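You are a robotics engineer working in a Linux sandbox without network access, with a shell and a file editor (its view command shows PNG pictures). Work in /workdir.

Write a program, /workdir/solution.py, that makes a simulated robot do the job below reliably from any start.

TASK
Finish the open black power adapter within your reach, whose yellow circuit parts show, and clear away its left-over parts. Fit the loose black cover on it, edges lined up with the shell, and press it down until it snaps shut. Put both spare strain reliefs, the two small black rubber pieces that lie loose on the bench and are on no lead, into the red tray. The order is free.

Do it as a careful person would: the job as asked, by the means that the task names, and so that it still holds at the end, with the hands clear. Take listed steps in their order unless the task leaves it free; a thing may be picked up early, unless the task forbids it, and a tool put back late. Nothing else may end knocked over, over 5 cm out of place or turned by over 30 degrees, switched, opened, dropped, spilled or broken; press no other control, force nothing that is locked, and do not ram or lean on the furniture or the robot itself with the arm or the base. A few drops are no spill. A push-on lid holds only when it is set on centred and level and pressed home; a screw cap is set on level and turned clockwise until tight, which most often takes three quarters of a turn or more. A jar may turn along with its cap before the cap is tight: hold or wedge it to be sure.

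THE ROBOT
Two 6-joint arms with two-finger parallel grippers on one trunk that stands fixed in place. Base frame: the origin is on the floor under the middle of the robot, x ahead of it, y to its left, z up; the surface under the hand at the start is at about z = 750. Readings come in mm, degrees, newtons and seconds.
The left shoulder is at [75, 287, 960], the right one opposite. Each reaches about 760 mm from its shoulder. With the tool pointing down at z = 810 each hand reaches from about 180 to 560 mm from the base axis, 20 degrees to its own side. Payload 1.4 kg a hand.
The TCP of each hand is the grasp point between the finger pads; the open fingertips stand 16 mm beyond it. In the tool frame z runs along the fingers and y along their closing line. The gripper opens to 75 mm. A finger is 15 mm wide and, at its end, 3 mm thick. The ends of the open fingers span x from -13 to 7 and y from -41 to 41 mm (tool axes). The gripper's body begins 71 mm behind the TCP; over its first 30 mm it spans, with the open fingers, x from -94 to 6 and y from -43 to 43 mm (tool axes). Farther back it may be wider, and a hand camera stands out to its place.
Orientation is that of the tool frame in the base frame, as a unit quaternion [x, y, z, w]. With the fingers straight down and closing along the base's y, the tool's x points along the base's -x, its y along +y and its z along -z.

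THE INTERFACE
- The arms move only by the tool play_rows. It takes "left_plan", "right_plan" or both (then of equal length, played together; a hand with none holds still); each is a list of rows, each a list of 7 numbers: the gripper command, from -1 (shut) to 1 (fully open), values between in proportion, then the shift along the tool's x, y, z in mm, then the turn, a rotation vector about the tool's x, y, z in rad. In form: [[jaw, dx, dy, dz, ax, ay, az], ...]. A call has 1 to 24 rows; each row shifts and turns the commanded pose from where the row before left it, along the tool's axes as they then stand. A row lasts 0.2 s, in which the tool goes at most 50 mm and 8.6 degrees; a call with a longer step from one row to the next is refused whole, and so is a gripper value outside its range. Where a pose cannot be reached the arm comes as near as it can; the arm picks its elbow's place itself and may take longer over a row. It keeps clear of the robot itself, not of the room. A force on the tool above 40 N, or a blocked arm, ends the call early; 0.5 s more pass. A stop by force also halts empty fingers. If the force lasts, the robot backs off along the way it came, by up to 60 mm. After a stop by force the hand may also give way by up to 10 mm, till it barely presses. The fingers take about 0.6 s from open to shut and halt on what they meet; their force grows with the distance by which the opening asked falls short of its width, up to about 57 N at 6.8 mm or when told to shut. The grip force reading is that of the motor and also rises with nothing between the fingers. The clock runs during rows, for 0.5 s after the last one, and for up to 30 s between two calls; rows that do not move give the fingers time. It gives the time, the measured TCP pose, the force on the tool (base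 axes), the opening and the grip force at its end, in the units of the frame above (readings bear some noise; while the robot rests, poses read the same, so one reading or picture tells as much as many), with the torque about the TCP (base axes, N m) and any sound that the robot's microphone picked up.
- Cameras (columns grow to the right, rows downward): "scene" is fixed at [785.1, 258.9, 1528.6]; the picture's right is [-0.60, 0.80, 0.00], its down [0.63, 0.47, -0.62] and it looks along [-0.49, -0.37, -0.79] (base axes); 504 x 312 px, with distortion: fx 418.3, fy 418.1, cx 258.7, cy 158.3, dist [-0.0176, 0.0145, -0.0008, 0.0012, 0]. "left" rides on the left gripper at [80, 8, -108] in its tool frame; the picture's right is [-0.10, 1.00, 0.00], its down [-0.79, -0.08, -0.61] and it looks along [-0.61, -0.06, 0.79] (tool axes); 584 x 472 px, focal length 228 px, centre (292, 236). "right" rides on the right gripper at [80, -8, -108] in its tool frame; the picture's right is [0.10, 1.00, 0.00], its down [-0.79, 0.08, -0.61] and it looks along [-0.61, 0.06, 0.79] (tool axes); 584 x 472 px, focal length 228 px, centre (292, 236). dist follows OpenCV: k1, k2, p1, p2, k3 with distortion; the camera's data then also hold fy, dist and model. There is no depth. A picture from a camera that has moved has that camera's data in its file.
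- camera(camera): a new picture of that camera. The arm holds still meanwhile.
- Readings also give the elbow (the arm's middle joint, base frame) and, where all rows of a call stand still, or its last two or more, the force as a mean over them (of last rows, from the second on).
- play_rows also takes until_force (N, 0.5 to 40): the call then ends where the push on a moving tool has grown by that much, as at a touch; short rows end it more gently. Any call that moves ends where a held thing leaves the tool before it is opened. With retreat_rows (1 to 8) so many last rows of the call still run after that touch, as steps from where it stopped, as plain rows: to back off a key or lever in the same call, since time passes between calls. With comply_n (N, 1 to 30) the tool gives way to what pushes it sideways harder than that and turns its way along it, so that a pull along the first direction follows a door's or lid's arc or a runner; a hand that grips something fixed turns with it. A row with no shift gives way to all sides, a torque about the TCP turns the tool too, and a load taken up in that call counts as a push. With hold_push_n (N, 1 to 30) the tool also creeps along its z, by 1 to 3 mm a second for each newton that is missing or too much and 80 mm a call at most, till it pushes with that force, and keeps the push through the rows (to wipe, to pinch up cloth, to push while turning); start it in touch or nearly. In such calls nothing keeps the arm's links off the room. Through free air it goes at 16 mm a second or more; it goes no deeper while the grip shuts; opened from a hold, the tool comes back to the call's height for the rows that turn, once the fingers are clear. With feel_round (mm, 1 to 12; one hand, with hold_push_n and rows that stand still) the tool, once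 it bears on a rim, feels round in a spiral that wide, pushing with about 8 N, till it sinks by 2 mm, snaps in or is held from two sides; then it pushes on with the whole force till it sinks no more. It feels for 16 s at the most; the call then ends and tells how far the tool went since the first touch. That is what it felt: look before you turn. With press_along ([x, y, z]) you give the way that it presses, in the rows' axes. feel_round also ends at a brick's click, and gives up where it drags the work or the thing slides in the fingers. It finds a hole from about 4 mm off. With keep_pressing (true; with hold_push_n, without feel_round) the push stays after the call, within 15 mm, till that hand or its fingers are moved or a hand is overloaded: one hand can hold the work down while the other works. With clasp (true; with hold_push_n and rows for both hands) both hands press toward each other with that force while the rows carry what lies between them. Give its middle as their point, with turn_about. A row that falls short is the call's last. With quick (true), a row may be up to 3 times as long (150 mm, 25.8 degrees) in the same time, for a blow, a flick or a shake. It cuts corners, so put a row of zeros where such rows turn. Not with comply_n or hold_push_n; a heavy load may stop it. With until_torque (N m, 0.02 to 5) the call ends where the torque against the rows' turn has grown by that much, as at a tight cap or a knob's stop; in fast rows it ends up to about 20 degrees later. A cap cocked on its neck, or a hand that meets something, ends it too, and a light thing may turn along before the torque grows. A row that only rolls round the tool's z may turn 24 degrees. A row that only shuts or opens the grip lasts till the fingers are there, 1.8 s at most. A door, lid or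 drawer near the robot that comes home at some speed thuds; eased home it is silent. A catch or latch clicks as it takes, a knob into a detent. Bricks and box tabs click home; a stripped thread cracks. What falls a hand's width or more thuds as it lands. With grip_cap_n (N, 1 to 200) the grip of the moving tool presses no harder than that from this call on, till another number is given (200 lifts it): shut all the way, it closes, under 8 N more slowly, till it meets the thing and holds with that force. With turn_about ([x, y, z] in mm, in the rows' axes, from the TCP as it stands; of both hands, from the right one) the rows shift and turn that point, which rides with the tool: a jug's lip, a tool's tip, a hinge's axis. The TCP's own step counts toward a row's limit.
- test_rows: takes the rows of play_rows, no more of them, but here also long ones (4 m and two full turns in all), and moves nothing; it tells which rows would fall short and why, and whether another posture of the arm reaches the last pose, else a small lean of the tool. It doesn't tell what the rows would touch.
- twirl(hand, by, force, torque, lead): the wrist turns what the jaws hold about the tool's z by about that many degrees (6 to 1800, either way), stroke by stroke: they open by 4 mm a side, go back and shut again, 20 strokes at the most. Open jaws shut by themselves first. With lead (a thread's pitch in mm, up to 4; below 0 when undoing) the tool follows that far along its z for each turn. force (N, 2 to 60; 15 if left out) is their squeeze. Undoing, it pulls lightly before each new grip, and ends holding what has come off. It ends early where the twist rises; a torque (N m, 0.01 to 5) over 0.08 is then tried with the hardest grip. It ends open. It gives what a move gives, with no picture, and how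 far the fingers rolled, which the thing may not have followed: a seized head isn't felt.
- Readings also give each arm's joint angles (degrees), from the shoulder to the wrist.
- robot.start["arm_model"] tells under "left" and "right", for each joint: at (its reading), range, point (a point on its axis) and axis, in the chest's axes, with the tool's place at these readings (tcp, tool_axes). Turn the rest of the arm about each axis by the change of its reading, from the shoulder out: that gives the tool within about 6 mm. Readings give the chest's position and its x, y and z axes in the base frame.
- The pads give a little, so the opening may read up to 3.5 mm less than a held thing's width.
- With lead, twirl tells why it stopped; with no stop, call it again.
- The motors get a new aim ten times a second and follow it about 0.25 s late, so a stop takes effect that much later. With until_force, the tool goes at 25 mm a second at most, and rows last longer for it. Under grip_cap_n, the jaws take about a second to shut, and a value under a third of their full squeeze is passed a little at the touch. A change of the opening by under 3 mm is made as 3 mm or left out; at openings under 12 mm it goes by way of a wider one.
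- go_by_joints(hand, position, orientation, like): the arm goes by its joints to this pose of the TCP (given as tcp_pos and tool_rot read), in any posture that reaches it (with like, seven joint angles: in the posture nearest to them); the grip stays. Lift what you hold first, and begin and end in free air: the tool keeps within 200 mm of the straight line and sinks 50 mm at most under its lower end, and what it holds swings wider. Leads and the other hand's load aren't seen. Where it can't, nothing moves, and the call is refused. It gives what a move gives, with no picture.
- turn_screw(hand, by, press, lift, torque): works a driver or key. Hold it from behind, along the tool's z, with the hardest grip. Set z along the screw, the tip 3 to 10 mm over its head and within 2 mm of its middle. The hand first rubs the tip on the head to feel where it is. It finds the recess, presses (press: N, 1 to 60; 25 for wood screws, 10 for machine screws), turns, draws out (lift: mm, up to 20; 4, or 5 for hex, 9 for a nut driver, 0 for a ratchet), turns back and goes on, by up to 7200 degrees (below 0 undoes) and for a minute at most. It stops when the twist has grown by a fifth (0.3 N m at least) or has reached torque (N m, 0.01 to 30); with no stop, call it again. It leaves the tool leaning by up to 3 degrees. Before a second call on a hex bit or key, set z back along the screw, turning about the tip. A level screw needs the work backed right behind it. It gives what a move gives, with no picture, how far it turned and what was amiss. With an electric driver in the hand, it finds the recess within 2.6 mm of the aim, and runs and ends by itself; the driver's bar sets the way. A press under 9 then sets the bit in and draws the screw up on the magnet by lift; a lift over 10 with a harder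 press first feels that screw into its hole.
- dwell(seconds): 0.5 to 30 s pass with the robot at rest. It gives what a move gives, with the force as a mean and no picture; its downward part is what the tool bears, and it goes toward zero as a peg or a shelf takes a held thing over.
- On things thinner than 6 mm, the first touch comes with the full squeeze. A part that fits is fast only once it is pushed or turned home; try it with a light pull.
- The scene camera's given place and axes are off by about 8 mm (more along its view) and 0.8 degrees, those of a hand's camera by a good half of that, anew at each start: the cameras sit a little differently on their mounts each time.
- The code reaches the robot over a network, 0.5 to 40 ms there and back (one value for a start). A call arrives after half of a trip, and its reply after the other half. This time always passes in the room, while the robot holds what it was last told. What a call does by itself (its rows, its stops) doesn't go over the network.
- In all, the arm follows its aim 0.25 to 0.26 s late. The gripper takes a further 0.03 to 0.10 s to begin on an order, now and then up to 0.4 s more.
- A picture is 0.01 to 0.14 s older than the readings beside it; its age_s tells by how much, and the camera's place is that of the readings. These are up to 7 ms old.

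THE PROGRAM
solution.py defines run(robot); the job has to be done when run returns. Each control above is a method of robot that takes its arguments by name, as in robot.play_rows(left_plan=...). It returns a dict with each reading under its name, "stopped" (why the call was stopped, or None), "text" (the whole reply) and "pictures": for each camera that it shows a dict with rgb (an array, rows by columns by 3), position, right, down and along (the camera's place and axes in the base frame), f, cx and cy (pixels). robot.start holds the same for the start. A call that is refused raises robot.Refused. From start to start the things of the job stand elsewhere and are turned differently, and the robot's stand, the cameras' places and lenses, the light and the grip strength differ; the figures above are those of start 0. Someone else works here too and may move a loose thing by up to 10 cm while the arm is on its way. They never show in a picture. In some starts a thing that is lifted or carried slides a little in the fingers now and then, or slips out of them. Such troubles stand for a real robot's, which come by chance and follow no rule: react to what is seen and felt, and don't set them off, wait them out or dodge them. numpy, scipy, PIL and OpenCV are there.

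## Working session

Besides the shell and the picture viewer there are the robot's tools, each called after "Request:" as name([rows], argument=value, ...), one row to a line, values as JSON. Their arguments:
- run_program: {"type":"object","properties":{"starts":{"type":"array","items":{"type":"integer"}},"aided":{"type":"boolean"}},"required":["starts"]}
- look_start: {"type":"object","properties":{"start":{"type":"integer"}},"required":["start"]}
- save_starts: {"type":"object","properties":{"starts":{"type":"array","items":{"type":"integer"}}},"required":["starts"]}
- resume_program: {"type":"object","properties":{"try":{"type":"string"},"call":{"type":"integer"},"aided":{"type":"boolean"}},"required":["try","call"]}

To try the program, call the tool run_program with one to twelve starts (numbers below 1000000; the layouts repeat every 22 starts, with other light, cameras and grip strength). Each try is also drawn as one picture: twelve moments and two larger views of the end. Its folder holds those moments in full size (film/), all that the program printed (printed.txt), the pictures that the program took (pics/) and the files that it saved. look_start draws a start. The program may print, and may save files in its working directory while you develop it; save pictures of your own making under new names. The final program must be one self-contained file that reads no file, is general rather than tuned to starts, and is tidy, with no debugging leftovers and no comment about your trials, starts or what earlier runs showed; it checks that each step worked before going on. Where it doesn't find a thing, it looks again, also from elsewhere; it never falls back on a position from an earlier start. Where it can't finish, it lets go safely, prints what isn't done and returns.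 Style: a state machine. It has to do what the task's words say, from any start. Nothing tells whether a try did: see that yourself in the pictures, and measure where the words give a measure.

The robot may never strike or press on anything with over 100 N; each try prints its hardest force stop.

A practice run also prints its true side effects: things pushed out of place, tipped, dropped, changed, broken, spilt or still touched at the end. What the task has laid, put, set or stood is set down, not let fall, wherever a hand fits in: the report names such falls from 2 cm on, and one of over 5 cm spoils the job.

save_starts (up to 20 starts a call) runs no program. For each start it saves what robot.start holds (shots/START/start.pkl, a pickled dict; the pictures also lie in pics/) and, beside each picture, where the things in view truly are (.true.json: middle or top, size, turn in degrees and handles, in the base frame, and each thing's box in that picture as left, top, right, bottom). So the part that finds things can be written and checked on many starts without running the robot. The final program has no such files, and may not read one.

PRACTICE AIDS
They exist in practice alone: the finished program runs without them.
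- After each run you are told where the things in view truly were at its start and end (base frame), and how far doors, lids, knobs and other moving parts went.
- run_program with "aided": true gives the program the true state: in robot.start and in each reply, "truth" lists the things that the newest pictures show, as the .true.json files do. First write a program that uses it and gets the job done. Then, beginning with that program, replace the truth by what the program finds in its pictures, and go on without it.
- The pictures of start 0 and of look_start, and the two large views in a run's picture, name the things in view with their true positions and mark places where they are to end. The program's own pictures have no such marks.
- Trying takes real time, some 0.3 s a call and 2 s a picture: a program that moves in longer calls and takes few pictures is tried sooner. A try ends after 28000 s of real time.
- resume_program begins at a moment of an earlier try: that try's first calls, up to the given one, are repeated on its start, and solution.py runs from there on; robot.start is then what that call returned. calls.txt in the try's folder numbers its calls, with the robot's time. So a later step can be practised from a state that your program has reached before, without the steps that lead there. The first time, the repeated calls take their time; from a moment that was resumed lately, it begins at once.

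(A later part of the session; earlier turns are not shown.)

```bash
cd /workdir; cat src/c_arm.py src/d_things.py
```

```text
# ---------------------------------------------------------------- the arms

TRAVEL_Z = 860.0      # the hand clears everything on the bench at this height


class Arm:
    """One arm with its hand and camera. Poses given to it are true poses in the bench frame."""

    JOINTS = [0, 1, 3, 4, 5, 6]
    FRICTION = np.array([0.2, 1.15, 0.6, 0.55, 0.25, 0.4])   # how far the aim leads each joint before it slips
    LEVER = np.array([9.0, 9.0, 5.0, 4.0, 3.0, 1.2])         # mm at the hand per degree
    STIFFNESS = np.radians([80.0, 80, 80, 10, 10, 10])       # N m per degree
    PARKED = {"left": np.array([-40.0, 0, 98, 82, 90, 0]), "right": np.array([8.0, 5, 95, 80, 90, 8])}
    LEAST_BEND, GOOD_BEND = 38.0, 65.0                       # of the elbow: the straighter the arm, the more it jerks

    def __init__(self, robot, side):
        self.robot, self.side = robot, side
        start = robot.start
        model = start["arm_model"][side]
        self.zero, self.limits, self.pivots, self.axes = (
            np.array(model[key], float)[self.JOINTS] for key in ("at", "range", "point", "axis"))
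        self.axes /= norm(self.axes, axis=1)[:, None]
        self.zero_tool = frame(Rotation.from_matrix(np.transpose(model["tool_axes"])).as_matrix(), model["tcp"])
        self.chest = frame(Rotation.from_matrix(np.transpose(start["chest axes"])).as_matrix(),
                           start["chest position"])
        self.from_base = np.eye(4)
        self.error = np.zeros(6)          # from the pose that is read to the true one
        self.placed = False               # whether a picture has told that error yet
        self.overrating = 0.0             # how much too high the pictures put the hand
        self.jaw = 1.0
        self.sounds = []                  # what was heard while this arm moved
        self.note(start)
        self.aim = self.joints.copy()     # the joint angles that the motors are told
        self.nominal_mount = inv(self.read_pose) @ View(start["pictures"][side]).pose
        self.mount, self.calibrated = self.nominal_mount, False
        self.gains = white_balance(start["pictures"][side])

    # Kinematics

    def forward(self, joints):
        """The pose that is read at these joint angles, and its slopes by them."""
        link = self.from_base @ self.chest
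        pivots, axes = np.zeros((6, 3)), np.zeros((6, 3))
        for k, rotation in enumerate(turn(self.axes * (joints - self.zero)[:, None])):
            pivots[k], axes[k] = apply(link, self.pivots[k]), link[:3, :3] @ self.axes[k]
            link = link @ frame(rotation, self.pivots[k] - rotation @ self.pivots[k])
        pose = link @ self.zero_tool
        return pose, np.vstack([np.radians(np.cross(axes, pose[:3, 3] - pivots)).T, axes.T])

    def inverse(self, pose, joints):
        """Joint angles near the given ones at which that pose is read, and what is left over."""
        weight = np.array([1, 1, 1, 3, 3, 3.0])
        for _ in range(25):
            reached, slopes = self.forward(joints)
            miss, slopes = between(reached, pose) * weight, slopes * weight[:, None]
            if norm(miss) < 0.02:
                break
            step = np.linalg.solve(slopes.T @ slopes + 0.005 * np.eye(6), slopes.T @ miss)
            joints = np.clip(joints + step * min(1, 25 / max(abs(step).max(), 1e-9)), *self.limits.T)
            joints[2] = max(joints[2], 16.0)
        return joints, norm(miss)

    def to_read(self, pose):
        return nudged(pose, -self.error)

    def joints_for(self, pose):
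        """Joint angles for a true pose, or None where it is out of reach."""
        joints, miss = self.inverse(self.to_read(pose), np.array([30.0, 50, 60, 50, 90, 0]))
        margin = np.minimum(joints - self.limits[:, 0], self.limits[:, 1] - joints).min()
        return joints if miss < 0.3 and joints[2] > self.LEAST_BEND - 8 and margin > 3 else None

    def bend(self, pose):
        joints = self.joints_for(pose)
        return 0.0 if joints is None else joints[2]

    def heading(self, spot):
        """The yaw at which the arm points at a spot."""
        way = np.asarray(spot)[:2] - apply(self.from_base @ self.chest, self.pivots[0])[:2]
        return np.degrees(np.arctan2(way[1], way[0]))

    def easiest(self, leans, poses_at):
        """The first lean at whose poses the elbow is well bent, else the best one; None if all are out of reach."""
        bends = {}
        for lean in leans:
            bends[lean] = min(map(self.bend, poses_at(lean)))
            if bends[lean] > self.GOOD_BEND:
                break
        lean = max(bends, key=bends.get)
        return lean if bends[lean] > self.LEAST_BEND else None

    def lean_for(self, places, leans):
        """The easiest lean with which the fingertips reach all the places, or None."""
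        return self.easiest(leans, lambda lean: [tip_at(place, lean) for place in places])

    def vantage(self, spot, distance):
        """A pose at which the fingers point at the spot from that far, or None."""
        def pose_at(lean):
            return backed(frame(pointing(self.heading(spot), lean), spot), distance)

        lean = self.easiest(range(0, 41, 4), lambda lean: [pose_at(lean)])
        return None if lean is None else pose_at(lean)

    # Readings

    def note(self, reply):
        self.reply = reply
        joints = np.array(reply[self.side + "_joint angles"], float)[self.JOINTS]
        pose, slopes = self.forward(joints)
        # The angles are read in tenths of a degree; the tool's position is read more finely.
        rest = apply(self.from_base, reply[self.side + "_tcp_pos"]) - pose[:3, 3]
        self.joints = joints + np.linalg.pinv(slopes[:3]) @ rest
        self.read_pose = self.forward(self.joints)[0]
        self.opening = reply[self.side + "_width"]
        self.force = self.from_base[:3, :3] @ reply[self.side + "_ft_force"]

    def use_bench(self, bench):
        self.from_base = inv(bench)
        self.note(self.reply)

    @property
    def pose(self):
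        return nudged(self.read_pose, self.error)

    @property
    def strain(self):
        """How far the aim leads each joint, as a share of what its friction bears."""
        return (self.aim - self.joints) / self.FRICTION

    @property
    def holding(self):
        """Whether something keeps the fingers from shutting."""
        return self.jaw == -1 and self.opening > 2.5

    # Motion

    def play(self, path, still=0, **options):
        """Send the aim through these joint angles; tells whether the arm went the whole way."""
        rows, last = [], self.forward(self.aim)[0]
        for joints in path:
            pose = self.forward(joints)[0]
            way = between(last, pose)
            count = int(max(norm(way[:3]) / 48, norm(way[3:]) / 8.4)) + 1
            for step in [nudged(last, way * (k + 1) / count) for k in range(count)]:
                rows.append([self.jaw, *map(float, apply(inv(last), step[:3, 3])),
                             *map(float, Rotation.from_matrix(last[:3, :3].T @ step[:3, :3]).as_rotvec())])
                last = step
        rows += [[self.jaw] + [0.0] * 6] * still
        for first in range(0, len(rows), 24):
            reply = self.robot.play_rows(**{self.side + "_plan": rows[first:first + 24]}, **options)
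            self.note(reply)
            self.sounds += [sound for sound in ("snap", "pop") if sound in str(reply.get("heard"))]
            if reply["stopped"] or "out of reach" in reply["text"]:
                self.aim = self.joints.copy()
                self.anchor()
                return False
        if len(path):
            self.aim = path[-1]
        return True

    def path_to(self, goal, pace, straight=True):
        """Joint angles, a row apart, from the present aim to the goal."""
        start, end = self.forward(self.aim)[0], self.forward(goal)[0]
        way = between(start, end)
        swing = 0 if straight else np.max(abs(goal - self.aim) * self.LEVER)
        count = int(max(norm(way[:3]), swing, norm(way[3:]) * 5) / pace) + 1
        path = []
        for share in np.arange(1, count) / count:
            joints = self.aim + share * (goal - self.aim)
            path.append(self.inverse(nudged(start, share * way), joints)[0] if straight else joints)
        return path + [goal]

    def drive(self, goal, pace, straight=True):
        """Go to these joint angles, aiming each past its goal by what friction will hold it back."""
        return self.play(self.path_to(goal + 0.7 * np.sign(goal - self.joints) * self.FRICTION, pace, straight))

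    def move(self, pose, pace=20.0):
        """Go to the pose along a straight line, if it is within reach."""
        goal, miss = self.inverse(self.to_read(pose), self.joints)
        return miss < 1 and self.drive(goal, pace)

    def travel(self, pose, pace=35.0):
        """Go to the pose by the joints, at a safe height."""
        goal = None if pose is None else self.joints_for(pose)
        if goal is None or not self.rise_clear():
            return False
        above = self.inverse(self.to_read(raised(pose, max(TRAVEL_Z - pose[2, 3], 0))), goal)[0]
        return self.drive(above, pace, straight=False) and (pose[2, 3] >= TRAVEL_Z or self.move(pose))

    def rise(self, height, pace=15.0):
        """Go straight up, or by the shoulder alone where the arm is too stretched for that."""
        if self.joints_for(raised(self.pose, height)) is not None:
            return self.move(raised(self.pose, height), pace)
        return self.drive(self.joints + np.eye(6)[1] * height / self.forward(self.joints)[1][2, 1], pace, False)

    def rise_clear(self):
        return self.pose[2, 3] > TRAVEL_Z - 10 or self.rise(TRAVEL_Z - self.pose[2, 3])

    def park(self):
        """Lift the hand and swing it out of the other arm's way."""
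        self.rise_clear()
        return self.drive(self.PARKED[self.side], 45.0, straight=False)

    def anchor(self):
        """Give the motors their present aim anew, outright: rows only ever shift it."""
        pose = inv(self.from_base) @ self.forward(self.aim)[0]
        self.note(self.robot.go_by_joints(hand=self.side, position=pose[:3, 3].tolist(),
                                          orientation=Rotation.from_matrix(pose[:3, :3]).as_quat().tolist(),
                                          like=np.insert(self.aim, 2, 0).tolist()))

    def relax(self):
        """Aim at where the arm stands, so that friction alone holds it."""
        return self.play([self.joints])

    def edge_toward(self, pose, slack, spare_shoulder):
        """Wind up a little the aim of each joint that has to move. The shoulder slips in the longest jerks."""
        slopes, miss = self.forward(self.joints)[1] / slack[:, None], between(self.pose, pose) / slack
        for shoulder in (1e4, 0.1) if spare_shoulder else (0.1,):
            wanted = np.linalg.solve(slopes.T @ slopes + np.diag([0.1, shoulder, 0.1, 0.1, 0.1, 0.1]), slopes.T @ miss)
            if abs(miss - slopes @ wanted).max() < 0.7:
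                break
        way, wanted = np.sign(wanted), abs(wanted) / self.FRICTION
        wound = way * (np.maximum(way * self.strain, 0.4) + np.minimum(0.7 * wanted, 0.3))
        return self.play([self.joints + self.FRICTION * np.where(wanted > 0.15, wound, 0.5 * self.strain)])

    def creep(self, pose, slack, angle=0.8):
        """Come to rest at the pose, within the slack along x, y and z; back off upward from anything in the way."""
        slack, strained = np.r_[slack, angle, angle, 0.75 * angle], 0
        for _ in range(40):
            if np.all(abs(between(self.pose, pose)) < slack):
                self.play([], still=1)
                if np.all(abs(between(self.pose, pose)) < 1.2 * slack):
                    return True
            elif not self.edge_toward(pose, slack, True):
                break
            strained = strained + 1 if abs(self.strain[1:4]).max() > 2.5 else 0
            if strained > 2:
                self.rise(6)
                break
        return False

    def feel_down(self, pose):
        """Sink toward the pose until the hand bears on something, and rest there; tells whether it does."""
        for _ in range(60):
            height = self.pose[2, 3] - pose[2, 3]
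            if height < 0 or not self.edge_toward(raised(pose, height - 6), np.ones(6), False):
                break
            if self.force[2] > 5:
                return self.relax()
        self.relax()
        return False

    def push(self, force, joints):
        """From these joint angles, aim each joint as far ahead as it takes to push down with that force."""
        pose, slopes = self.forward(joints)
        way = np.r_[0.4 * pose[:2, 2], -1]       # a little along the fingers, where the arm is stiffer
        torques = force * way @ slopes[:3] / np.radians(1) / 1000
        return self.play(self.path_to(joints + torques / self.STIFFNESS, 8.0, straight=False), still=2)

    def set_opening(self, opening, **options):
        self.jaw = float(np.clip(2 * opening / FULL_OPENING - 1, -1, 1))
        return self.play([], still=3, **options)

    # Sight

    def view_of(self, picture):
        view = View(picture, self.gains)
        read_pose, view.pose = self.from_base @ view.pose, self.mount
        pinched = [box((-22, 18), (-14, 14), (0, 24))] if self.holding and self.opening < 30 else []
        for part in hand_parts(self.opening) + pinched:
            view.hidden |= view.silhouette(part, 3 if self.calibrated else 12)
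        view.pose = read_pose
        return view

    def place(self, view):
        """Place a view by the bench's edges, and learn from it how far the readings are off."""
        near, wide = np.array([3, 0, 3, 1, 1, 1.0]), np.array([12, 0, 9, 3, 3, 3.0])
        guess = raised(self.pose, self.overrating)
        fits = [fit_bench(view, guess, self.mount, near)] if self.placed else []
        for spread in (near * 1.5, wide):
            if not fits or max(share for _, share in fits) < 0.55:
                fits.append(fit_bench(view, align_bench(view, guess, self.mount, spread), self.mount, spread))
        doubt = 0.04 * self.placed       # the error's angles change little from pose to pose
        tool, share = max(fits, key=lambda fit: fit[1] - doubt * norm(between(self.pose, fit[0])[3:]))
        view.placed = share > 0.35
        if view.placed:
            self.error, self.placed = between(self.read_pose, raised(tool, -self.overrating)), True
        view.pose = self.pose @ self.mount
        view.balance()
        return view

    def calibrate(self, views):
        """Find how the camera sits on the hand, from views taken with the fingers fully open."""
        mount, support = fit_mount(views, self.nominal_mount, FULL_OPENING)
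        if support > 0.6:
            self.mount, self.calibrated = mount, True

    def gauge(self):
        """With a fingertip on the bench, learn how much too high the pictures put the hand; tells whether it could."""
        placed = self.look().placed
        tips = apply(self.pose, box([6], (-self.opening / 2, self.opening / 2), [TIP_Z]))
        gap = np.min(tips[:, 2] - surface_height(tips[:, 0]))
        if placed and abs(gap) < 5.5:
            self.overrating += gap
            self.error[2] -= gap
        return placed and abs(gap) < 5.5

    def look(self):
        return self.place(self.view_of(self.robot.camera(camera=self.side)["pictures"][self.side]))


# -------------------------------------------------------------- the things

def yellow(rgb):
    r, g, b = np.moveaxis(rgb, -1, 0)
    return (g > 0.85 * r) & (g < 1.2 * r) & (g - b > 0.2 * g) & (g > 110)


def black(rgb):
    r, g, b = np.moveaxis(rgb, -1, 0)
    return (r < 180) & (r - b < 0.2 * r + 8) & (g - (r + b) / 2 < 0.06 * g + 6)


def long_axis(blob):
    """The middle of a blob's least rectangle, the yaw of its long side, and its sides."""
    middle, sides, angle = cv2.minAreaRect(blob.astype(np.float32))
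    return np.array(middle), wrapped(angle + 90 * (sides[1] > sides[0]), 180), sorted(sides, reverse=True)


def within_reach(spot, bench):
    return norm(apply(bench, [*spot[:2], 0])[:2]) < 780


def shell_clutter(view, shell):
    """Pixels at which the circuit parts, the lead and the boards' white face break the shell's outline."""
    parts = box((-46, 48), (-25, 25), (SHELL_HEIGHT, PARTS_HEIGHT))
    lead = box((-74, -48), LEAD_EXIT + np.array([-6.5, 4.5]), (12, 22))
    face = box([BOARDS_NEAR], shell[1, 3] + np.array([-80, 80]), (BENCH_Z, BOARD_Z))
    return view.silhouette(apply(shell, parts), 1) | view.silhouette(apply(shell, lead), 1) | view.silhouette(face, 3)


def rim_offset(view, shell):
    """How far along the shell its near rim, a light line over the even end wall, shows from its place; or None."""
    offsets = np.arange(-12, 8.8, 0.1)
    pixels = view.project(apply(shell, box(NEAR_RIM + offsets, range(-9, 20), [SHELL_HEIGHT])))
    if not view.shows(pixels).all() or not -200 < apply(inv(shell), view.pose[:3, 3])[0] < -80:
        return None
    r, _, b = sample(view.rgb, pixels).T
    grey = np.maximum(b - 2 * np.maximum(r - 1.15 * b, 0), 0)      # low on the circuit board and on the bench
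    profile = np.float32([np.percentile(grey.reshape(len(offsets), -1), 25, axis=1)])
    found = []
    for blur in (1, 1.7):
        model = np.interp(np.arange(-5, 1.8 * blur, 0.1) / blur, (-1.3, -0.2, 0.2, 1.4), (0, 1, 1, -0.4))
        match = cv2.matchTemplate(profile, np.float32([model]), cv2.TM_CCOEFF_NORMED)[0]
        found.append((match.max(), offsets[match.argmax()] + 5))
    match, offset = max(found)
    return offset if match > 0.8 else None


def fit_shell(view, shell, spread, coarse=None, hidden=0):
    """Fit the open shell; spread and coarse are given as x, y, yaw."""
    def fit(pose, steps, first=None):
        steps, first = (None if given is None else np.insert(given, 2, [0, 0, 0]) for given in (steps, first))
        return fit_shape(view, SHELL, pose, steps, first, hidden | shell_clutter(view, pose))

    shell, support = fit(shell, spread, coarse)
    offset = rim_offset(view, shell)
    return (shell, support) if offset is None else fit(shell @ flat(offset, 0, 0, 0), [0, *spread[1:]])


def lies_open(view, shell):
    """Whether the yellow transformer shows in the shell."""
    top = box(TRANSFORMER[0] + np.arange(-9, 10), TRANSFORMER[1] + np.arange(-9, 10), [30])
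    pixels = view.project(apply(shell, top))
    return np.mean(yellow(sample(view.rgb, pixels)) & view.shows(pixels)) > 0.15


def find_shell(view, bench):
    """The open adapter's pose, found by its yellow transformer, or None."""
    tops, rims = TopView(view, BOARD_Z + 30), TopView(view, BOARD_Z + 12)
    case = cv2.GaussianBlur(np.float32(woodiness(rims.rgb) < 0.5) * (rims.rgb[..., 0] < 120), (0, 0), 2)
    band = rounded_box(CASE_LENGTH, CASE_WIDTH, 6, [(0, 3)])[:, :2]
    band = np.vstack([band * share + np.roll(band, 1, axis=0) * (1 - share) for share in np.linspace(0, 1, 9)])
    found = []
    for blob in tops.blobs(opened(closed(yellow(tops.rgb), 3), 11)):
        if not 450 < len(blob) < 2200 or not within_reach(blob.mean(axis=0), bench):
            continue
        poses = [flat(*blob.mean(axis=0), BOARD_Z, yaw) @ flat(-TRANSFORMER[0], -TRANSFORMER[1], 0, 0)
                 for yaw in range(-88, 90, 4)]

        def fit(pose):
            inside, outside = ((band * scale @ pose[:2, :2].T + pose[:2, 3] - rims.origin)[:, ::-1]
                               for scale in (1, [1.25, 1.45]))
            return np.mean(sample(case, inside) - sample(case, outside))

        found.append(fit_shell(view, max(poses, key=fit), [5, 5, 3], [4, 4, 3]))
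    return max(found, key=lambda fit: fit[1]) if found else (None, 0.0)


def wire_contrast(view, shell):
    """How clearly the dark output wire crosses the pale circuit board on its way to the shell's side."""
    lines = box(np.arange(-42, -28, 0.5), range(-21, -16), [19]).reshape(-1, 5, 3)
    light = brightness(sample(view.rgb, view.project(apply(shell, lines))))
    return np.median(cv2.morphologyEx(light, cv2.MORPH_BLACKHAT, np.ones((9, 1), np.uint8))[4:-4].max(axis=0))


def find_cases(view, bench, shape, shell=None):
    """Smooth black boxes of the adapter's size that lie flat on the bench: poses and supports, the best first."""
    top = TopView(view, BOARD_Z + shape[:, 2].max() - 4)
    mask = black(top.rgb)
    if shell is not None:
        mask &= sample(view.silhouette(apply(shell, OPEN_ADAPTER)), top.pixels) == 0
    found = []
    for blob in top.blobs(opened(closed(mask, 3), 37)):
        middle, yaw, _ = long_axis(blob)
        if 2500 < len(blob) < 14000 and within_reach(middle, bench):
            ground = ground_under(flat(*middle, 0, yaw))
            found.append(fit_shape(view, shape, flat(*middle, ground, yaw), [5, 5, 1, 1, 1, 3], [7, 7, 0, 0, 0, 5]))
    return sorted(found, key=lambda fit: -fit[1])


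def find_tray(view, bench):
    """The red tray's pose, and how well its silhouette matches the red patch."""
    top = TopView(view, TRAY_RIM_Z, xs=(-220, 400))
    blobs = [blob for blob in top.blobs(closed(redness(top.rgb) > 0.5, 15))
             if len(blob) > 12000 and within_reach(blob.mean(axis=0), bench)]
    if not blobs:
        return None, 0.0
    middle, yaw, sides = long_axis(blobs[0])
    red = redness(view.rgb)
    fits = []
    # Part of the tray may be out of sight, so each corner of the red patch is tried as one of the tray's.
    for quarter, seen in ((0, sides), (90, sides[::-1])):
        for corner in box((-1, 1), (-1, 1), [0]) * (np.r_[seen, 0] / 2 - TRAY.max(axis=0)):
            tray, _ = fit_shape(view, TRAY, flat(*middle, BENCH_Z, yaw + quarter) @ flat(*corner, 0),
                                [9, 9, 0, 0, 0, 5], [10, 10, 0, 0, 0, 5], image=np.float32(255 - 255 * red))
            inside, around = (view.silhouette(apply(tray, TRAY), margin) > view.hidden for margin in (0, 30))
            fits.append((tray, np.sum(inside & (red > 0.5)) / (np.sum(inside | around & (red > 0.5)) + 1)))
    return max(fits, key=lambda fit: fit[1])
```

```bash
cd /workdir; cat src/e_reliefs.py
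```

```text
# ------------------------------------------------------ the strain reliefs

def brightness(rgb):
    """On a log scale, so that an edge counts alike on light and on dark ground."""
    return np.log(0.4 * rgb[..., 0] + 0.6 * rgb[..., 1] + 8).astype(np.float32)


def resting(view, point):
    """Where a relief lies that shows at this point: in the groove, on the boards or beside them."""
    eye = view.pose[:3, 3]
    groove, boards, bench = (eye + (point - eye) * (ground + RELIEF_HEIGHT - eye[2]) / (point[2] - eye[2])
                             for ground in (GROOVE_Z, BOARD_Z, BENCH_Z))
    return groove if abs(groove[0]) < GROOVE_HALF - 2 else boards if BOARDS_NEAR < boards[0] < BOARDS_FAR else bench


def fit_relief(view, spot, reach=5):
    """Fit a strain relief near a spot: its pose, the contrast of its outline, and its support."""
    image = 100 * brightness(view.rgb)
    shifts = box(range(-reach, reach + 1), range(-reach, reach + 1), [0])[:, None]
    scale = view.focal / apply(inv(view.pose), spot)[2]
    found = []
    for yaw in range(0, 360, 15):
        points, normals = outline(view, RELIEF, flat(*spot, yaw))
        pixels = view.project(apply(flat(*spot, yaw), points) + shifts)
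        rise = sample(image, pixels + (1 + scale) * normals) - sample(image, pixels - 0.8 * normals)
        contrast = (np.clip(rise, -30, 60) * view.shows(pixels)).mean(axis=1)
        found.append((contrast.max(), yaw, spot + shifts[contrast.argmax(), 0]))
    contrast, yaw, spot = max(found, key=lambda fit: fit[0])
    pose, support = fit_shape(view, RELIEF, flat(*resting(view, spot), yaw), [2, 2, 0, 0, 0, 10], image=image)
    return pose, contrast, support


class Ground(TopView):
    """The bench near a camera, and what lies on it. Bare, the bench looks alike all along its length."""

    def __init__(self, view):
        super().__init__(view, BOARD_Z + 1, xs=(-260, 330), ys=(-480, 380))
        self.view = view
        self.valid &= (self.distance < 480) & (self.x > BENCH_EDGE)
        # The bright trim mirrors the room, so its shades tell nothing.
        self.light = np.minimum(brightness(self.rgb), np.where(self.x < TRIM_EDGE + 2, 4.7, 9).astype(np.float32))
        self.usual = np.ma.median(np.ma.array(self.light, mask=~self.valid), axis=1).filled(0)[:, None]
        self.darkening = (self.usual - self.light) * self.valid
        self.dark = black(self.rgb) & (self.darkening > 0.5)
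        self.cases = np.zeros_like(self.dark)
        for blob in self.blobs(opened(self.dark, 7)):
            self.cases[tuple((blob - self.origin).T)] = len(blob) > 600
        self.cases = closed(self.cases, 33)
        wood = (self.x > TRIM_EDGE) & (self.x < BOARDS_FAR) & (abs(self.x - BENCH_LINES[:, :1, None]).min(axis=0) > 6)
        self.cloth = wood & (abs(self.x) > GROOVE_HALF) & (woodiness(self.rgb) < 0.2) & (self.rgb[..., 0] < 235)
        self.cloth = opened(self.cloth & ~self.dark & self.valid, 7)

    def specks(self):
        """Spots that are darker than the bench to either side of them."""
        dips = cv2.morphologyEx(self.light, cv2.MORPH_BLACKHAT, np.ones((1, 35), np.uint8))
        dips = cv2.GaussianBlur(np.minimum(dips, 0.8) * self.valid, (0, 0), 3.5)
        peaks = (dips == cv2.dilate(dips, disk(15))) & (dips > np.where(self.usual > 4.5, 0.4, 0.22))
        blocked = self.cases | ~self.valid & (self.x > BENCH_EDGE)
        peaks &= ~grown(blocked, 10) & (self.distance < 2 * (self.eye[2] - BOARD_Z))
        return [resting(self.view, np.r_[cell + self.origin, self.height]) for cell in np.argwhere(peaks)]

    def covered_by(self, relief, margin):
        return sample(self.view.silhouette(apply(relief, RELIEF), margin), self.pixels) > 0

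    def on_lead(self, relief):
        """Whether a thin dark line runs on from an end, as it does from the plug and from a fitted relief."""
        lines = np.minimum(self.darkening, cv2.morphologyEx(self.light, cv2.MORPH_BLACKHAT, disk(11)))
        fan = np.array([[(x, y, -2) for y in np.linspace(-1, 1, 21) * (0.45 * x - 2.5)] for x in range(13, 28)])
        ahead, back = (np.percentile(self.behind(lines, apply(relief, fan * [side, 1, 1])).max(axis=1), 20)
                       for side in (1, -1))
        return ahead > 0.3 + 0.3 * (abs(relief[0, 3]) < GROOVE_HALF) or back > 0.7

    def lies_free(self, relief):
        """Whether it is black, on no lead, and has bare bench round it."""
        colour = np.median(self.behind(self.rgb, apply(relief, box(range(-8, 4), (-1, 0, 1), [0]))), axis=0)
        own = self.covered_by(relief, 2)
        ring = grown(own, 4) & ~own
        odd = (abs(self.darkening) > 0.75) | self.cloth | (redness(self.rgb) > 0.5)
        return black(colour) and colour[0] < 90 and odd[ring].mean() < 0.13 and not self.on_lead(relief)

    def reliefs(self):
        """The poses of the loose strain reliefs, the clearest first."""
        found = []
        fits = [fit_relief(self.view, spot) for spot in self.specks()]
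        for pose, contrast, support in sorted(fits, key=lambda fit: -fit[1] * fit[2]):
            apart = all(norm(pose[:2, 3] - other[:2, 3]) > 17 for other in found)
            if contrast > 30 and support > 0.42 and apart and BENCH_EDGE + 2 < pose[0, 3] < 280 and self.lies_free(pose):
                found.append(pose)
        return found

    def heights(self, without=None):
        """How high the bench, or whatever lies there, reaches at each spot."""
        heights = cv2.dilate(np.float32(surface_height(self.x)), disk(3))
        dark = self.dark if without is None else self.dark & ~self.covered_by(without, 4)
        for mask, margin, top in ((dark, 2, heights + 5), (opened(dark, 5), 2, heights + 11), (self.cloth, 3, heights + 12),
                                  (self.cases, 3, BOARD_Z + 40), (opened(redness(self.rgb) > 0.5, 9), 10, TRAY_RIM_Z)):
            heights = np.where(grown(mask & self.valid, margin), np.maximum(heights, top), heights)
        return heights

    def intrusion(self, heights, points):
        """How deep the deepest of these points would sink into something."""
        cells = np.clip(np.round(points[..., :2] - self.origin).astype(int), 0, np.array(heights.shape) - 1)
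        return np.maximum(heights[cells[..., 0], cells[..., 1]] - points[..., 2], 0).max(axis=-1)


def plan_grip(arm, ground, relief, tried=()):
    """The best grip on a relief, across it or by its ends: the tool's pose, its opening and the yaw; or None."""
    heights, middle = ground.heights(relief), relief[:3, 3] - [0, 0, RELIEF_HEIGHT]
    grips = []
    for yaw in np.r_[0, 180, yaw_of(relief) + np.arange(0, 360, 10)]:
        offset = yaw - yaw_of(relief)
        place = flat(*middle, yaw)
        lean = arm.lean_for([raised(place, 50)], range(0, 41, 5)) if abs(wrapped(offset, 90)) < 35 else None
        if lean is None:
            continue
        extent = (RELIEF @ turn([0, 0, offset]))[:, 1]
        awkward = (0.08 * abs(wrapped(offset, 90)) + 1.2 * (abs(wrapped(offset, 180)) > 45) + 0.04 * lean
                   + 0.06 * max(arm.GOOD_BEND - arm.bend(tip_at(place, lean)), 0)
                   + 0.004 * abs(wrapped(yaw - arm.heading(middle)))
                   + sum(abs(wrapped(yaw - old, 180)) < 25 for old in tried))
        for gaps in box((3, 5, 8), (3, 5, 8), [0])[:, :2]:
            low, high = extent.min() - gaps[0], extent.max() + gaps[1]
            points = hand_points(high - low)
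            for ahead in range(-5, 7):
                pose = tip_at(place @ flat(ahead + 0.09 * lean - 6, (low + high) / 2, 0, 0), lean)
                depth = ground.intrusion(heights, apply(pose, points))
                grips.append((awkward + np.sum(3 / gaps) + 0.04 * ahead ** 2 + depth, depth, pose, high - low, yaw))
    grips = [grip for grip in grips if grip[1] < 7]
    return min(grips, key=lambda grip: grip[0])[2:] if grips else None


def reliefs_in(view, tray):
    """Where small black things lie on the tray's floor, in the tray's frame."""
    top = TopView(view, TRAY_FLOOR_Z + RELIEF_HEIGHT, xs=(-220, 400))
    floor = np.all(abs((np.dstack([top.x, top.y]) - tray[:2, 3]) @ tray[:2, :2]) < TRAY_FLOOR, axis=2)
    tint = (top.rgb[..., 0] - top.rgb[..., 1]) / (top.rgb[..., 0] + 30)
    dark = (tint < 0.42) & (top.rgb[..., 0] < 130) & closed(redness(top.rgb) > 0.5, 31)
    red, found = redness(top.rgb) > 0.5, []
    for blob in top.blobs(opened(dark & floor, 3)):
        own = np.zeros_like(floor)
        own[tuple((blob - top.origin).T)] = True
        if 40 < len(blob) < 600 and red[grown(own, 5) & ~grown(own, 3)].mean() > 0.8:
            found += [apply(inv(tray), [*blob.mean(axis=0), 0])[:2]] * (1 + (len(blob) > 190))
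    return found


def plan_release(arm, tray, taken):
    """A tool pose on the tray's floor, well clear of its rim and of what lies in it; or None."""
    poses, hand = [], hand_points(30)
    for spot in box(range(-60, 61, 15), range(-36, 37, 12), [TRAY_FLOOR_Z - BENCH_Z]):
        apart = min([40] + [norm(spot[:2] - other) for other in taken])
        for lean in range(0, 41, 8):
            pose = tip_at(flat(*apply(tray, spot), arm.heading(apply(tray, spot))), lean)
            points = apply(inv(tray) @ pose, hand)
            beside = abs(np.min(TRAY_FLOOR + 10 - abs(points[:, :2]), axis=1)) - 7
            clearance = min(np.maximum(beside, points[:, 2] + BENCH_Z - TRAY_RIM_Z).min(), 20)
            bend = min(arm.bend(raised(pose, 75)), arm.GOOD_BEND) if clearance > 3 and apart > 22 else 0
            if bend > arm.LEAST_BEND:
                poses.append((clearance + 0.5 * (bend + apart) - 0.1 * lean - 0.05 * norm(spot[:2]), pose))
    return max(poses, key=lambda pose: pose[0])[1] if poses else None
```

```bash
cd /workdir; cat src/f_job.py
```

```text
# ------------------------------------------------------- the state machine

class Job:
    """Each state is a method that does one step, checks it and returns the state that follows."""

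    MOST_VISITS = 12
    SEAT_OFFSETS = (-0.8, -2.3, 0.3, -3.3)            # along the shell, of the cover as it is let go, attempt by attempt
    WIRE_HEIGHTS = (20.5, 19.5, 21.5, 22.5)           # of the fingertip that brushes the wire in, attempt by attempt
    ADAPTER_SPOTS = [(-110, 0), (-40, 120), (-40, -70), (-20, 40), (-20, 210), (-20, -160), (-110, 140), (50, 60)]
    SEARCH_SPOTS = [(-60, -130), (-60, 0), (-60, -260), (-60, 110), (-150, -60), (40, -60), (40, -200), (-150, 70),
                    (40, 70), (-150, -190), (30, -330), (130, -230), (130, 60), (-20, -190), (-20, -70), (-20, 40)]

    def __init__(self, robot):
        self.robot = robot
        self.left, self.right = Arm(robot, "left"), Arm(robot, "right")
        pictures = robot.start["pictures"]
        self.bench = find_bench(View(pictures["scene"], white_balance(pictures["scene"])),
                                [arm.view_of(pictures[arm.side]) for arm in self.arms])
        for arm in self.arms:
            arm.use_bench(self.bench)
        self.views = {arm: [arm.place(arm.view_of(pictures[arm.side]))] for arm in self.arms}
        self.shell = self.cover = self.cover_place = self.held = self.lean = self.tray = self.relief = None
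        self.wire_attempts = self.seatings = self.presses = self.pops = self.reliefs_lifted = 0
        self.gauged = self.brushed = self.wire_in = self.snapped = self.shut = False
        self.sighted, self.failed_grips, self.in_tray = [], [], []

    @property
    def arms(self):
        return self.left, self.right

    def run(self):
        for state in (self.get_ready, self.find_adapter, self.withdraw, self.check_tray, self.withdraw):
            visits = Counter()
            try:
                while state is not None and visits[state] < self.MOST_VISITS:
                    visits[state] += 1
                    state = state()
            except self.robot.Refused as refusal:
                print(f"The robot refused a call in {state.__name__}: {refusal}")
        if not self.shut:
            print("Not done: the adapter's cover is not snapped shut.")
        if len(self.in_tray) < 2:
            print(f"Not done: {len(self.in_tray)} of the 2 spare strain reliefs lie in the tray.")

    def get_ready(self):
        for arm in self.arms:
            arm.park()
            arm.anchor()

    def withdraw(self):
        """Set down whatever a hand still holds, and take both hands away."""
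        for arm in self.arms:
            if arm.holding:
                arm.feel_down(raised(arm.pose, -120))
                arm.set_opening(arm.opening + 12)
            arm.park()

    def look_at(self, arm, spot, distance):
        """A view of a spot, or None where the arm cannot get one. The first views also calibrate the camera."""
        if not arm.travel(arm.vantage([*spot[:2], BOARD_Z], distance)):
            return None
        view = arm.look()
        if not arm.calibrated and arm.opening > FULL_OPENING - 1:
            self.views[arm].append(view)
            if len(self.views[arm]) > 3:
                arm.calibrate(self.views[arm])
        return view

    def scene(self):
        return scene_view(self.robot.camera(camera="scene")["pictures"]["scene"], self.bench)

    # Keeping track of the shell and the cover

    def see_shell(self, view):
        """Bring the open shell's pose up to date; tells whether the view shows it."""
        fits = [(None, 0.0) if self.shell is None else fit_shell(view, self.shell, [2, 4, 1], [1.5, 4, 1])]
        if fits[0][1] < 0.55:
            fits.append(find_shell(view, self.bench))
        shell, support = max(fits, key=lambda fit: fit[1])
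        seen = view.placed and support > 0.45 and lies_open(view, shell)
        if seen:
            self.shell = shell
        return seen

    def see_cover(self, view):
        """Bring the pose of the cover on the bench up to date; tells whether the view shows it."""
        fits = [(None, 0.0)]
        if self.cover is not None:
            fits.append(fit_shape(view, COVER, self.cover, [5, 5, 1, 0.5, 0.5, 3], [3, 5, 0, 0, 0, 2]))
        if fits[-1][1] < 0.65:
            fits += find_cases(view, self.bench, COVER, self.shell)
        cover, support = max(fits, key=lambda fit: fit[1])
        if view.placed and support > 0.55:
            yaw = yaw_of(self.shell) + wrapped(yaw_of(cover) - yaw_of(self.shell), 180)
            self.cover = flat(*cover[:2, 3], ground_under(cover), yaw)
        return view.placed and support > 0.55

    def see_cover_on_shell(self, view):
        """Fit the cover where it lies on the shell; tells whether it is there."""
        fits = [fit_shape(view, COVER, raised(self.shell, height), [3, 3, 3, 3, 3, 2], coarse)
                for height, coarse in ((19, [7, 4, 0.5, 0, 0, 1]), (20, [2, 3, 1.5, 1, 2, 1]), (24, [3, 4, 3, 5, 3, 2]))]
        cover, support = max(fits, key=lambda fit: fit[1])
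        self.cover = cover if view.placed and support > 0.45 else None
        if self.cover is not None and self.cover_lies(20.5, 2.5, 15):      # that low, the lip keeps it in line
            self.shell = flat(*cover[:2, 3], self.shell[2, 3], yaw_of(cover))
        return self.cover is not None

    def see_covered_shell(self, view):
        """Find the shell under its cover, turned about as it last was; tells whether the view shows it."""
        yaw = yaw_of(self.shell)
        for case, support in find_cases(view, self.bench, CLOSED_ADAPTER)[:1]:
            if support > max([0.5] + [fit[1] for fit in find_cases(view, self.bench, COVER)]):
                self.shell = flat(*case[:2, 3], ground_under(case), yaw + wrapped(yaw_of(case) - yaw, 180))
                return self.see_cover_on_shell(view)
        return False

    def see_held_cover(self, view):
        """Look whether the cover has slid in the hand; tells whether it shows there."""
        cover = self.left.pose @ self.held
        support = fit_shape(view, COVER, cover, np.full(6, 0.01))[1]
        slid, more = max((fit_shape(view, COVER, cover, [2, 1, 2, 0.5, 3, 0.5], coarse)
                          for coarse in (None, [4, 0.5, 4, 0, 6, 0])), key=lambda fit: fit[1])
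        if more > support + 0.25:
            self.held = inv(self.left.pose) @ slid
        return max(support, more) > 0.45

    def see_shell_below(self, view):
        """Bring the shell's pose up to date from the end that the held cover leaves in sight; tells if it shows."""
        hidden = view.silhouette(apply(self.left.pose @ self.held, COVER), 2)
        shell, support = fit_shell(view, self.shell, [1, 4, 2], [0, 4, 0], hidden)
        if abs(yaw_of(shell) - yaw_of(self.shell)) < 1.2:      # too little of it shows to trust a slight turn
            shell, support = fit_shell(view, self.shell, [0.3, 4, 0], [0, 4, 0], hidden)
        seen = view.placed and support > 0.5 and rim_offset(view, shell) is not None
        if seen:
            self.shell = shell
        return seen

    def cover_lies(self, highest, steepest, farthest=4.5):
        """Whether the cover lies on the shell no higher, no more aslant and no farther off its middle than that."""
        miss = between(np.eye(4), inv(self.shell) @ self.cover)
        return np.all(abs(miss) < [farthest, farthest, highest, steepest, steepest, 3])

    # The adapter

    def find_adapter(self):
        """Find the adapter, open or covered, and the loose cover."""
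        arm = self.left
        arm.set_opening(FULL_OPENING)
        self.cover, found = None, False
        for spot in ([] if self.shell is None else [self.shell[:2, 3]]) + self.ADAPTER_SPOTS:
            view = self.look_at(arm, spot, 130)
            if view is None:
                continue
            found = self.see_shell(view) or found
            if found:
                self.see_cover(view)
            elif self.held is not None and (self.see_cover_on_shell(view) or self.see_covered_shell(view)):
                return self.check_cover
            if found and arm.calibrated and self.cover is not None:
                return self.grip_cover if self.wire_in else self.approach_shell
        return self.find_adapter

    def beside_wire(self, x, y, z):
        """The open hand's pose with one fingertip at this spot of the shell, on the side of the output wire."""
        return tip_at(self.shell @ flat(x + self.lean / 4, y, z, 0), self.lean, FULL_OPENING / 2)

    def approach_shell(self):
        """Bring the open hand over the end of the shell where the lead comes out."""
        arm = self.left
        self.lean = arm.lean_for([self.shell @ flat(-43, 6, 20, 0)], range(6, 40, 3))
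        arm.set_opening(FULL_OPENING, grip_cap_n=200)
        if self.lean is None or not (arm.travel(self.beside_wire(-45, -33, 75)) and self.see_shell(arm.look())):
            return self.find_adapter
        return self.tuck_wire if self.gauged else self.gauge_height

    def gauge_height(self):
        """The bench's edges give heights a little wrongly: touch it astride the shell to learn by how much."""
        arm = self.left
        if not (arm.move(self.beside_wire(-38, -37, 42)) and self.see_shell(arm.look())):
            return self.find_adapter
        arm.move(self.beside_wire(-38, -37, 10), 8)
        self.gauged = arm.feel_down(self.beside_wire(-38, -37, -10)) and arm.gauge()
        arm.rise(40, 10)
        return self.tuck_wire

    def tuck_wire(self):
        """The output wire bulges over the shell's side, where the cover would pinch it: brush it in with a finger."""
        arm, height = self.left, self.WIRE_HEIGHTS[self.wire_attempts % len(self.WIRE_HEIGHTS)]
        view = arm.move(self.beside_wire(-45, -31, 42), 10) and arm.look()
        if not (view and self.see_shell(view)):
            return self.find_adapter
        self.wire_in = self.brushed and wire_contrast(view, self.shell) < 0.5
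        if self.wire_in:
            return self.grip_cover
        self.wire_attempts += 1
        arm.move(self.beside_wire(-45, -31, height + 7), 8)
        for z in (height + 3, height, height):
            arm.creep(self.beside_wire(-45, -31, z), [1.5, 1, 0.5 if z == height else 1.5], 1.2)
            if not self.see_shell(arm.look()):
                return self.find_adapter
        arm.set_opening(48)
        arm.set_opening(FULL_OPENING)
        self.brushed = True
        return self.tuck_wire

    def grip_cover(self):
        """Take the cover by its long sides, from the bench or from where it lies askew on the shell."""
        arm, on_shell = self.left, self.cover[2, 3] > BOARD_Z + 10
        if not on_shell:
            self.cover_place = self.cover
        lean = arm.lean_for([raised(self.shell, 30)], range(10, 41, 3))
        if lean is not None and arm.bend(tip_at(raised(self.cover_place, 60), lean)) < arm.LEAST_BEND + 7:
            lean = arm.lean_for([raised(self.cover_place, 5)], range(lean, 41, 3))
        if lean is None:
            return self.find_adapter

        def over_cover(z):
            return tip_at(flat(*self.cover[:3, 3], yaw_of(self.cover)) @ flat(-7, 0, 4.5 + z, 0), lean)

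        see = self.see_cover_on_shell if on_shell else self.see_cover
        arm.set_opening(FULL_OPENING)
        for go, z in ((arm.travel, 55), (arm.move, 25), (arm.move, 25)):
            if not (go(over_cover(z)) and see(arm.look())):
                return self.find_adapter
            if abs(between(arm.pose, over_cover(25))).max() < 5:
                break
        arm.move(over_cover(7), 8)
        arm.creep(over_cover(0), [2, 1, 1.2], 1.2)
        arm.set_opening(0, grip_cap_n=40)
        if abs(arm.opening - CASE_WIDTH) > 4:
            arm.set_opening(FULL_OPENING)
            return self.find_adapter
        if on_shell:
            pitch = between(flat(0, 0, 0, 0), inv(flat(0, 0, 0, yaw_of(self.cover))) @ self.cover)[4]
            self.held = inv(over_cover(0)) @ flat(*self.cover[:3, 3], yaw_of(self.cover)) @ frame(turn([0, pitch, 0]), 0)
            self.wire_in = False
            return self.lay_cover_aside
        cover, _ = fit_shape(arm.look(), COVER, self.cover, [5, 5, 5, 0.5, 1, 3], [2, 3, 1, 0, 0, 1])
        self.held = inv(arm.pose) @ cover
        # Whatever height and pitch the flat cover seems to have, the shell will seem to have too.
        seeming = between(np.eye(4), inv(self.cover) @ cover) * [0, 0, 1, 0, 1, 0]
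        self.shell = flat(*self.shell[:2, 3], ground_under(self.shell), yaw_of(self.shell)) @ nudged(np.eye(4), seeming)
        return self.line_up_cover

    def carry_cover(self, place):
        """Bring the cover over a place, clear of the circuit parts; tells whether it is still in the hand."""
        arm = self.left
        height = (arm.pose @ self.held)[2, 3] - BOARD_Z
        if 10 < height < PARTS_HEIGHT:
            arm.creep(raised(arm.pose, 38 - height), [0.7, 0.7, 2])
        arm.rise(BOARD_Z + 45 - (arm.pose @ self.held)[2, 3], 10)
        if arm.holding:
            arm.move(raised(place, 45) @ inv(self.held), 15)
        return arm.holding

    def over_seat(self, height):
        """The cover's pose over the shell. It stays a little short, since from too far on it cannot slide back."""
        return self.shell @ flat(self.SEAT_OFFSETS[self.seatings % len(self.SEAT_OFFSETS)], 0, height, 0)

    def line_up_cover(self):
        """Hold the cover level and lined up, a little above the circuit parts."""
        arm = self.left
        self.carry_cover(self.shell)
        for _ in range(10):
            if not arm.holding:
                return self.find_adapter
            view = arm.look()
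            if not (self.see_held_cover(view) and self.see_shell_below(view)):
                return self.lay_cover_aside
            if np.all(abs(between(self.over_seat(38), arm.pose @ self.held)) < [1.2, 0.5, 3, 1, 1, 0.6]):
                return self.seat_cover
            arm.creep(self.over_seat(38) @ inv(self.held), [0.8, 0.3, 2], 0.6)
        return self.lay_cover_aside

    def seat_cover(self):
        """Lower the cover to just over the shell's lip, and let it settle there."""
        arm = self.left
        for leeway in (1, 1, 1, 1.3, 1.6, 2):
            arm.creep(self.over_seat(26.5) @ inv(self.held), [0.6, 0.5, 1.2])
            if not arm.holding:
                return self.find_adapter
            seen = self.see_shell_below(arm.look())
            miss = abs(between(self.over_seat(26.5), arm.pose @ self.held))
            if (seen or leeway == 2) and np.all(miss < leeway * np.array([0.8, 0.7, 1.7, 1.2, 1.2, 0.7])):
                arm.set_opening(70)
                arm.rise(35, 10)
                self.seatings += 1
                self.presses = self.pops = 0
                return self.check_cover
            if miss.max() > 3:
                break
        return self.line_up_cover

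    def lay_cover_aside(self):
        """Put the cover back where it lay."""
        arm = self.left
        if self.carry_cover(self.cover_place):
            arm.move(raised(self.cover_place, 10) @ inv(self.held), 10)
            arm.feel_down(raised(self.cover_place, -4) @ inv(self.held))
        arm.set_opening(FULL_OPENING)
        return self.find_adapter

    def square_cover(self):
        """Squeeze cover and shell together by their long sides, so that the cover's edge drops over the lip."""
        arm = self.left
        self.shell[1, 3] = self.cover[1, 3]
        lean = arm.lean_for([raised(self.shell, 30)], range(10, 41, 3))
        if lean is None:
            return self.find_adapter
        grip = tip_at(self.shell @ flat(-3, 0, 7, 0), lean)
        arm.set_opening(FULL_OPENING)
        arm.move(raised(grip, 17), 8)
        if arm.creep(grip, [3, 1.2, 1.5], 1.2):
            arm.set_opening(0, grip_cap_n=25)
            arm.set_opening(FULL_OPENING)
        arm.rise(50, 10)
        if not self.see_cover_on_shell(arm.look()):
            return self.find_adapter
        return self.slide_cover if self.cover_lies(27, 10, 6) else self.grip_cover

    def slide_cover(self):
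        """Push the cover on by its end with the shut fingers, so that it drops into its seat."""
        arm = self.left
        end = flat(*self.cover[:2, 3], self.shell[2, 3], yaw_of(self.cover)) @ flat(-CASE_LENGTH / 2, 3, 32, 0)
        lean = arm.lean_for([end], range(15, 41, 3))
        if lean is None:
            return self.find_adapter
        touching = end @ flat(0.22 * lean - 15.5, 0, 0, 0)      # the fingers' slanted front stands that far ahead
        arm.set_opening(0, grip_cap_n=20)
        arm.move(tip_at(touching @ flat(-9, 0, 18, 0), lean))
        arm.move(tip_at(touching @ flat(-9, 0, 0, 0), lean), 8)
        for x in (-2, 2, 6):
            arm.creep(tip_at(touching @ flat(x, 0, 0, 0), lean), [1.5, 3, 3], 2)
        arm.move(tip_at(touching @ flat(-2, 0, 25, 0), lean), 10)
        return self.press_cover

    def press_cover(self):
        """Press on the cover's middle with the shut fingers until it snaps."""
        arm = self.left
        middle = flat(*self.cover[:3, 3], yaw_of(self.cover)) @ flat(4, 0, COVER_HEIGHT, 0)
        lean = arm.lean_for([middle], range(9, 41, 3))
        if lean is None:
            return self.find_adapter
        self.presses += 1
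        arm.set_opening(0, grip_cap_n=20)
        arm.move(tip_at(raised(middle, 18), lean))
        arm.creep(tip_at(raised(middle, 8), lean), [1.5, 1.5, 2.5], 2)
        arm.sounds.clear()
        if arm.feel_down(tip_at(raised(middle, -12), lean)):
            touch = arm.joints
            for force in (10, 20, 25, 29):
                if not arm.push(force, touch) or "snap" in arm.sounds:
                    break
            arm.push(0, touch)
        arm.rise(35)
        arm.set_opening(FULL_OPENING)
        self.snapped = arm.sounds[-1:] == ["snap"]
        self.pops += "pop" in arm.sounds
        return self.check_cover

    def check_cover(self):
        """Look how the cover lies on the shell: shut, fit to be pressed, or so that it has to come off again."""
        if not self.see_cover_on_shell(self.left.look()):
            return self.find_adapter
        self.shut = self.snapped and self.cover_lies(21, 2.5)
        if self.snapped:
            return None if self.shut else self.find_adapter
        # A pinched wire springs the cover open again every time.
        fit = self.pops < 2 and self.presses < 2 and self.cover_lies(27, 10, 10)
        return self.square_cover if fit else self.grip_cover

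    # The strain reliefs

    def see_tray(self, view):
        """Bring the tray's pose up to date; tells whether the view shows it."""
        tray, support = find_tray(view, self.bench)
        if support > 0.8:
            self.tray = tray
        return support > 0.8

    def look_at_tray(self):
        """A view that shows the tray from close by, or None."""
        for spot in (None, None, (150, -130), (150, 20), (150, -260)):
            if spot is None and self.tray is None:
                continue
            view = self.look_at(self.right, self.tray[:2, 3] if spot is None else spot, 140)
            if view is not None and self.see_tray(view):
                return view
            self.see_tray(self.scene())
        return None

    def check_tray(self):
        """Count the reliefs in the tray."""
        self.right.set_opening(FULL_OPENING)
        if self.tray is None:
            self.see_tray(self.scene())
        view = self.look_at_tray()
        if view is None:
            return self.check_tray
        self.in_tray = reliefs_in(view, self.tray)
        return None if min(len(self.in_tray), self.reliefs_lifted) >= 2 else self.find_relief

    def find_relief(self):
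        """Search the bench for a loose relief, first where one has been sighted."""
        arm = self.right
        arm.set_opening(FULL_OPENING)
        spots = list(self.SEARCH_SPOTS)
        while spots or self.sighted:
            if self.sighted and arm.calibrated:
                self.relief = self.sighted.pop(0)
                for aside, distance in ((0, 110), (45, 125)):
                    view = self.look_at(arm, self.relief[:2, 3] + [-aside * np.sign(self.relief[0, 3]), 0], distance)
                    if view is not None and self.see_relief(view, 30):
                        return self.grip_relief
                continue
            view = self.look_at(arm, spots.pop(0), 140) if spots else None
            if view is not None and view.placed:
                self.sighted += [relief for relief in Ground(view).reliefs()
                                 if all(norm(relief[:2, 3] - other[:2, 3]) > 25 for other in self.sighted)]
            elif not spots:
                break
        return self.check_tray

    def see_relief(self, view, reach):
        """Find the relief again within that reach of where it was; tells whether it is there."""
        self.ground = Ground(view)
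        near = [relief for relief in self.ground.reliefs() if norm(relief[:2, 3] - self.relief[:2, 3]) < reach]
        if near and view.placed:
            self.relief = min(near, key=lambda relief: norm(relief[:2, 3] - self.relief[:2, 3]))
        return bool(near) and view.placed

    def grip_relief(self):
        """Pinch the relief with the fingertips down on the bench."""
        arm = self.right
        tried = [yaw for spot, yaw in self.failed_grips if norm(spot - self.relief[:2, 3]) < 25]
        grip = plan_grip(arm, self.ground, self.relief, tried)
        if grip is None:
            return self.find_relief
        pose, opening, yaw = grip
        offset = pose[:3, 3] - self.relief[:3, 3]

        def over_relief(z):
            return frame(pose[:3, :3], self.relief[:3, 3] + offset + [0, 0, z])

        self.failed_grips.append((self.relief[:2, 3], yaw))
        arm.set_opening(opening)
        for go, z, reach in ((arm.travel, 60, 14), (arm.move, 22, 5)):
            if not go(over_relief(z)):
                return self.find_relief
            relief, contrast, support = fit_relief(arm.look(), self.relief[:3, 3], reach)
            if contrast < 22 or support < 0.35:
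                return self.find_relief
            self.relief = flat(*relief[:2, 3], self.relief[2, 3], yaw_of(relief))
        arm.creep(over_relief(12), [1, 1, 2.5], 1.5)
        arm.feel_down(over_relief(-4))
        arm.set_opening(0, grip_cap_n=20)
        if arm.holding:
            arm.rise(25, 8)
        if arm.holding:
            self.reliefs_lifted += 1
            return self.place_relief
        arm.set_opening(opening)
        self.sighted.insert(0, self.relief)
        return self.find_relief

    def place_relief(self):
        """Set the relief down on the tray's floor."""
        arm = self.right
        view = self.look_at_tray()
        pose = None if view is None else plan_release(arm, self.tray, reliefs_in(view, self.tray))
        if not arm.holding:
            return self.check_tray
        if pose is None or not arm.travel(raised(pose, 75)) or not self.see_tray(arm.look()):
            return self.place_relief
        pose = plan_release(arm, self.tray, reliefs_in(view, self.tray))
        arm.move(raised(pose, 70))
        arm.move(raised(pose, 20), 12)
        arm.feel_down(raised(pose, 3))
        arm.set_opening(arm.opening + 12)
        arm.rise(70)
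        return self.check_tray


def run(robot):
    Job(robot).run()
```

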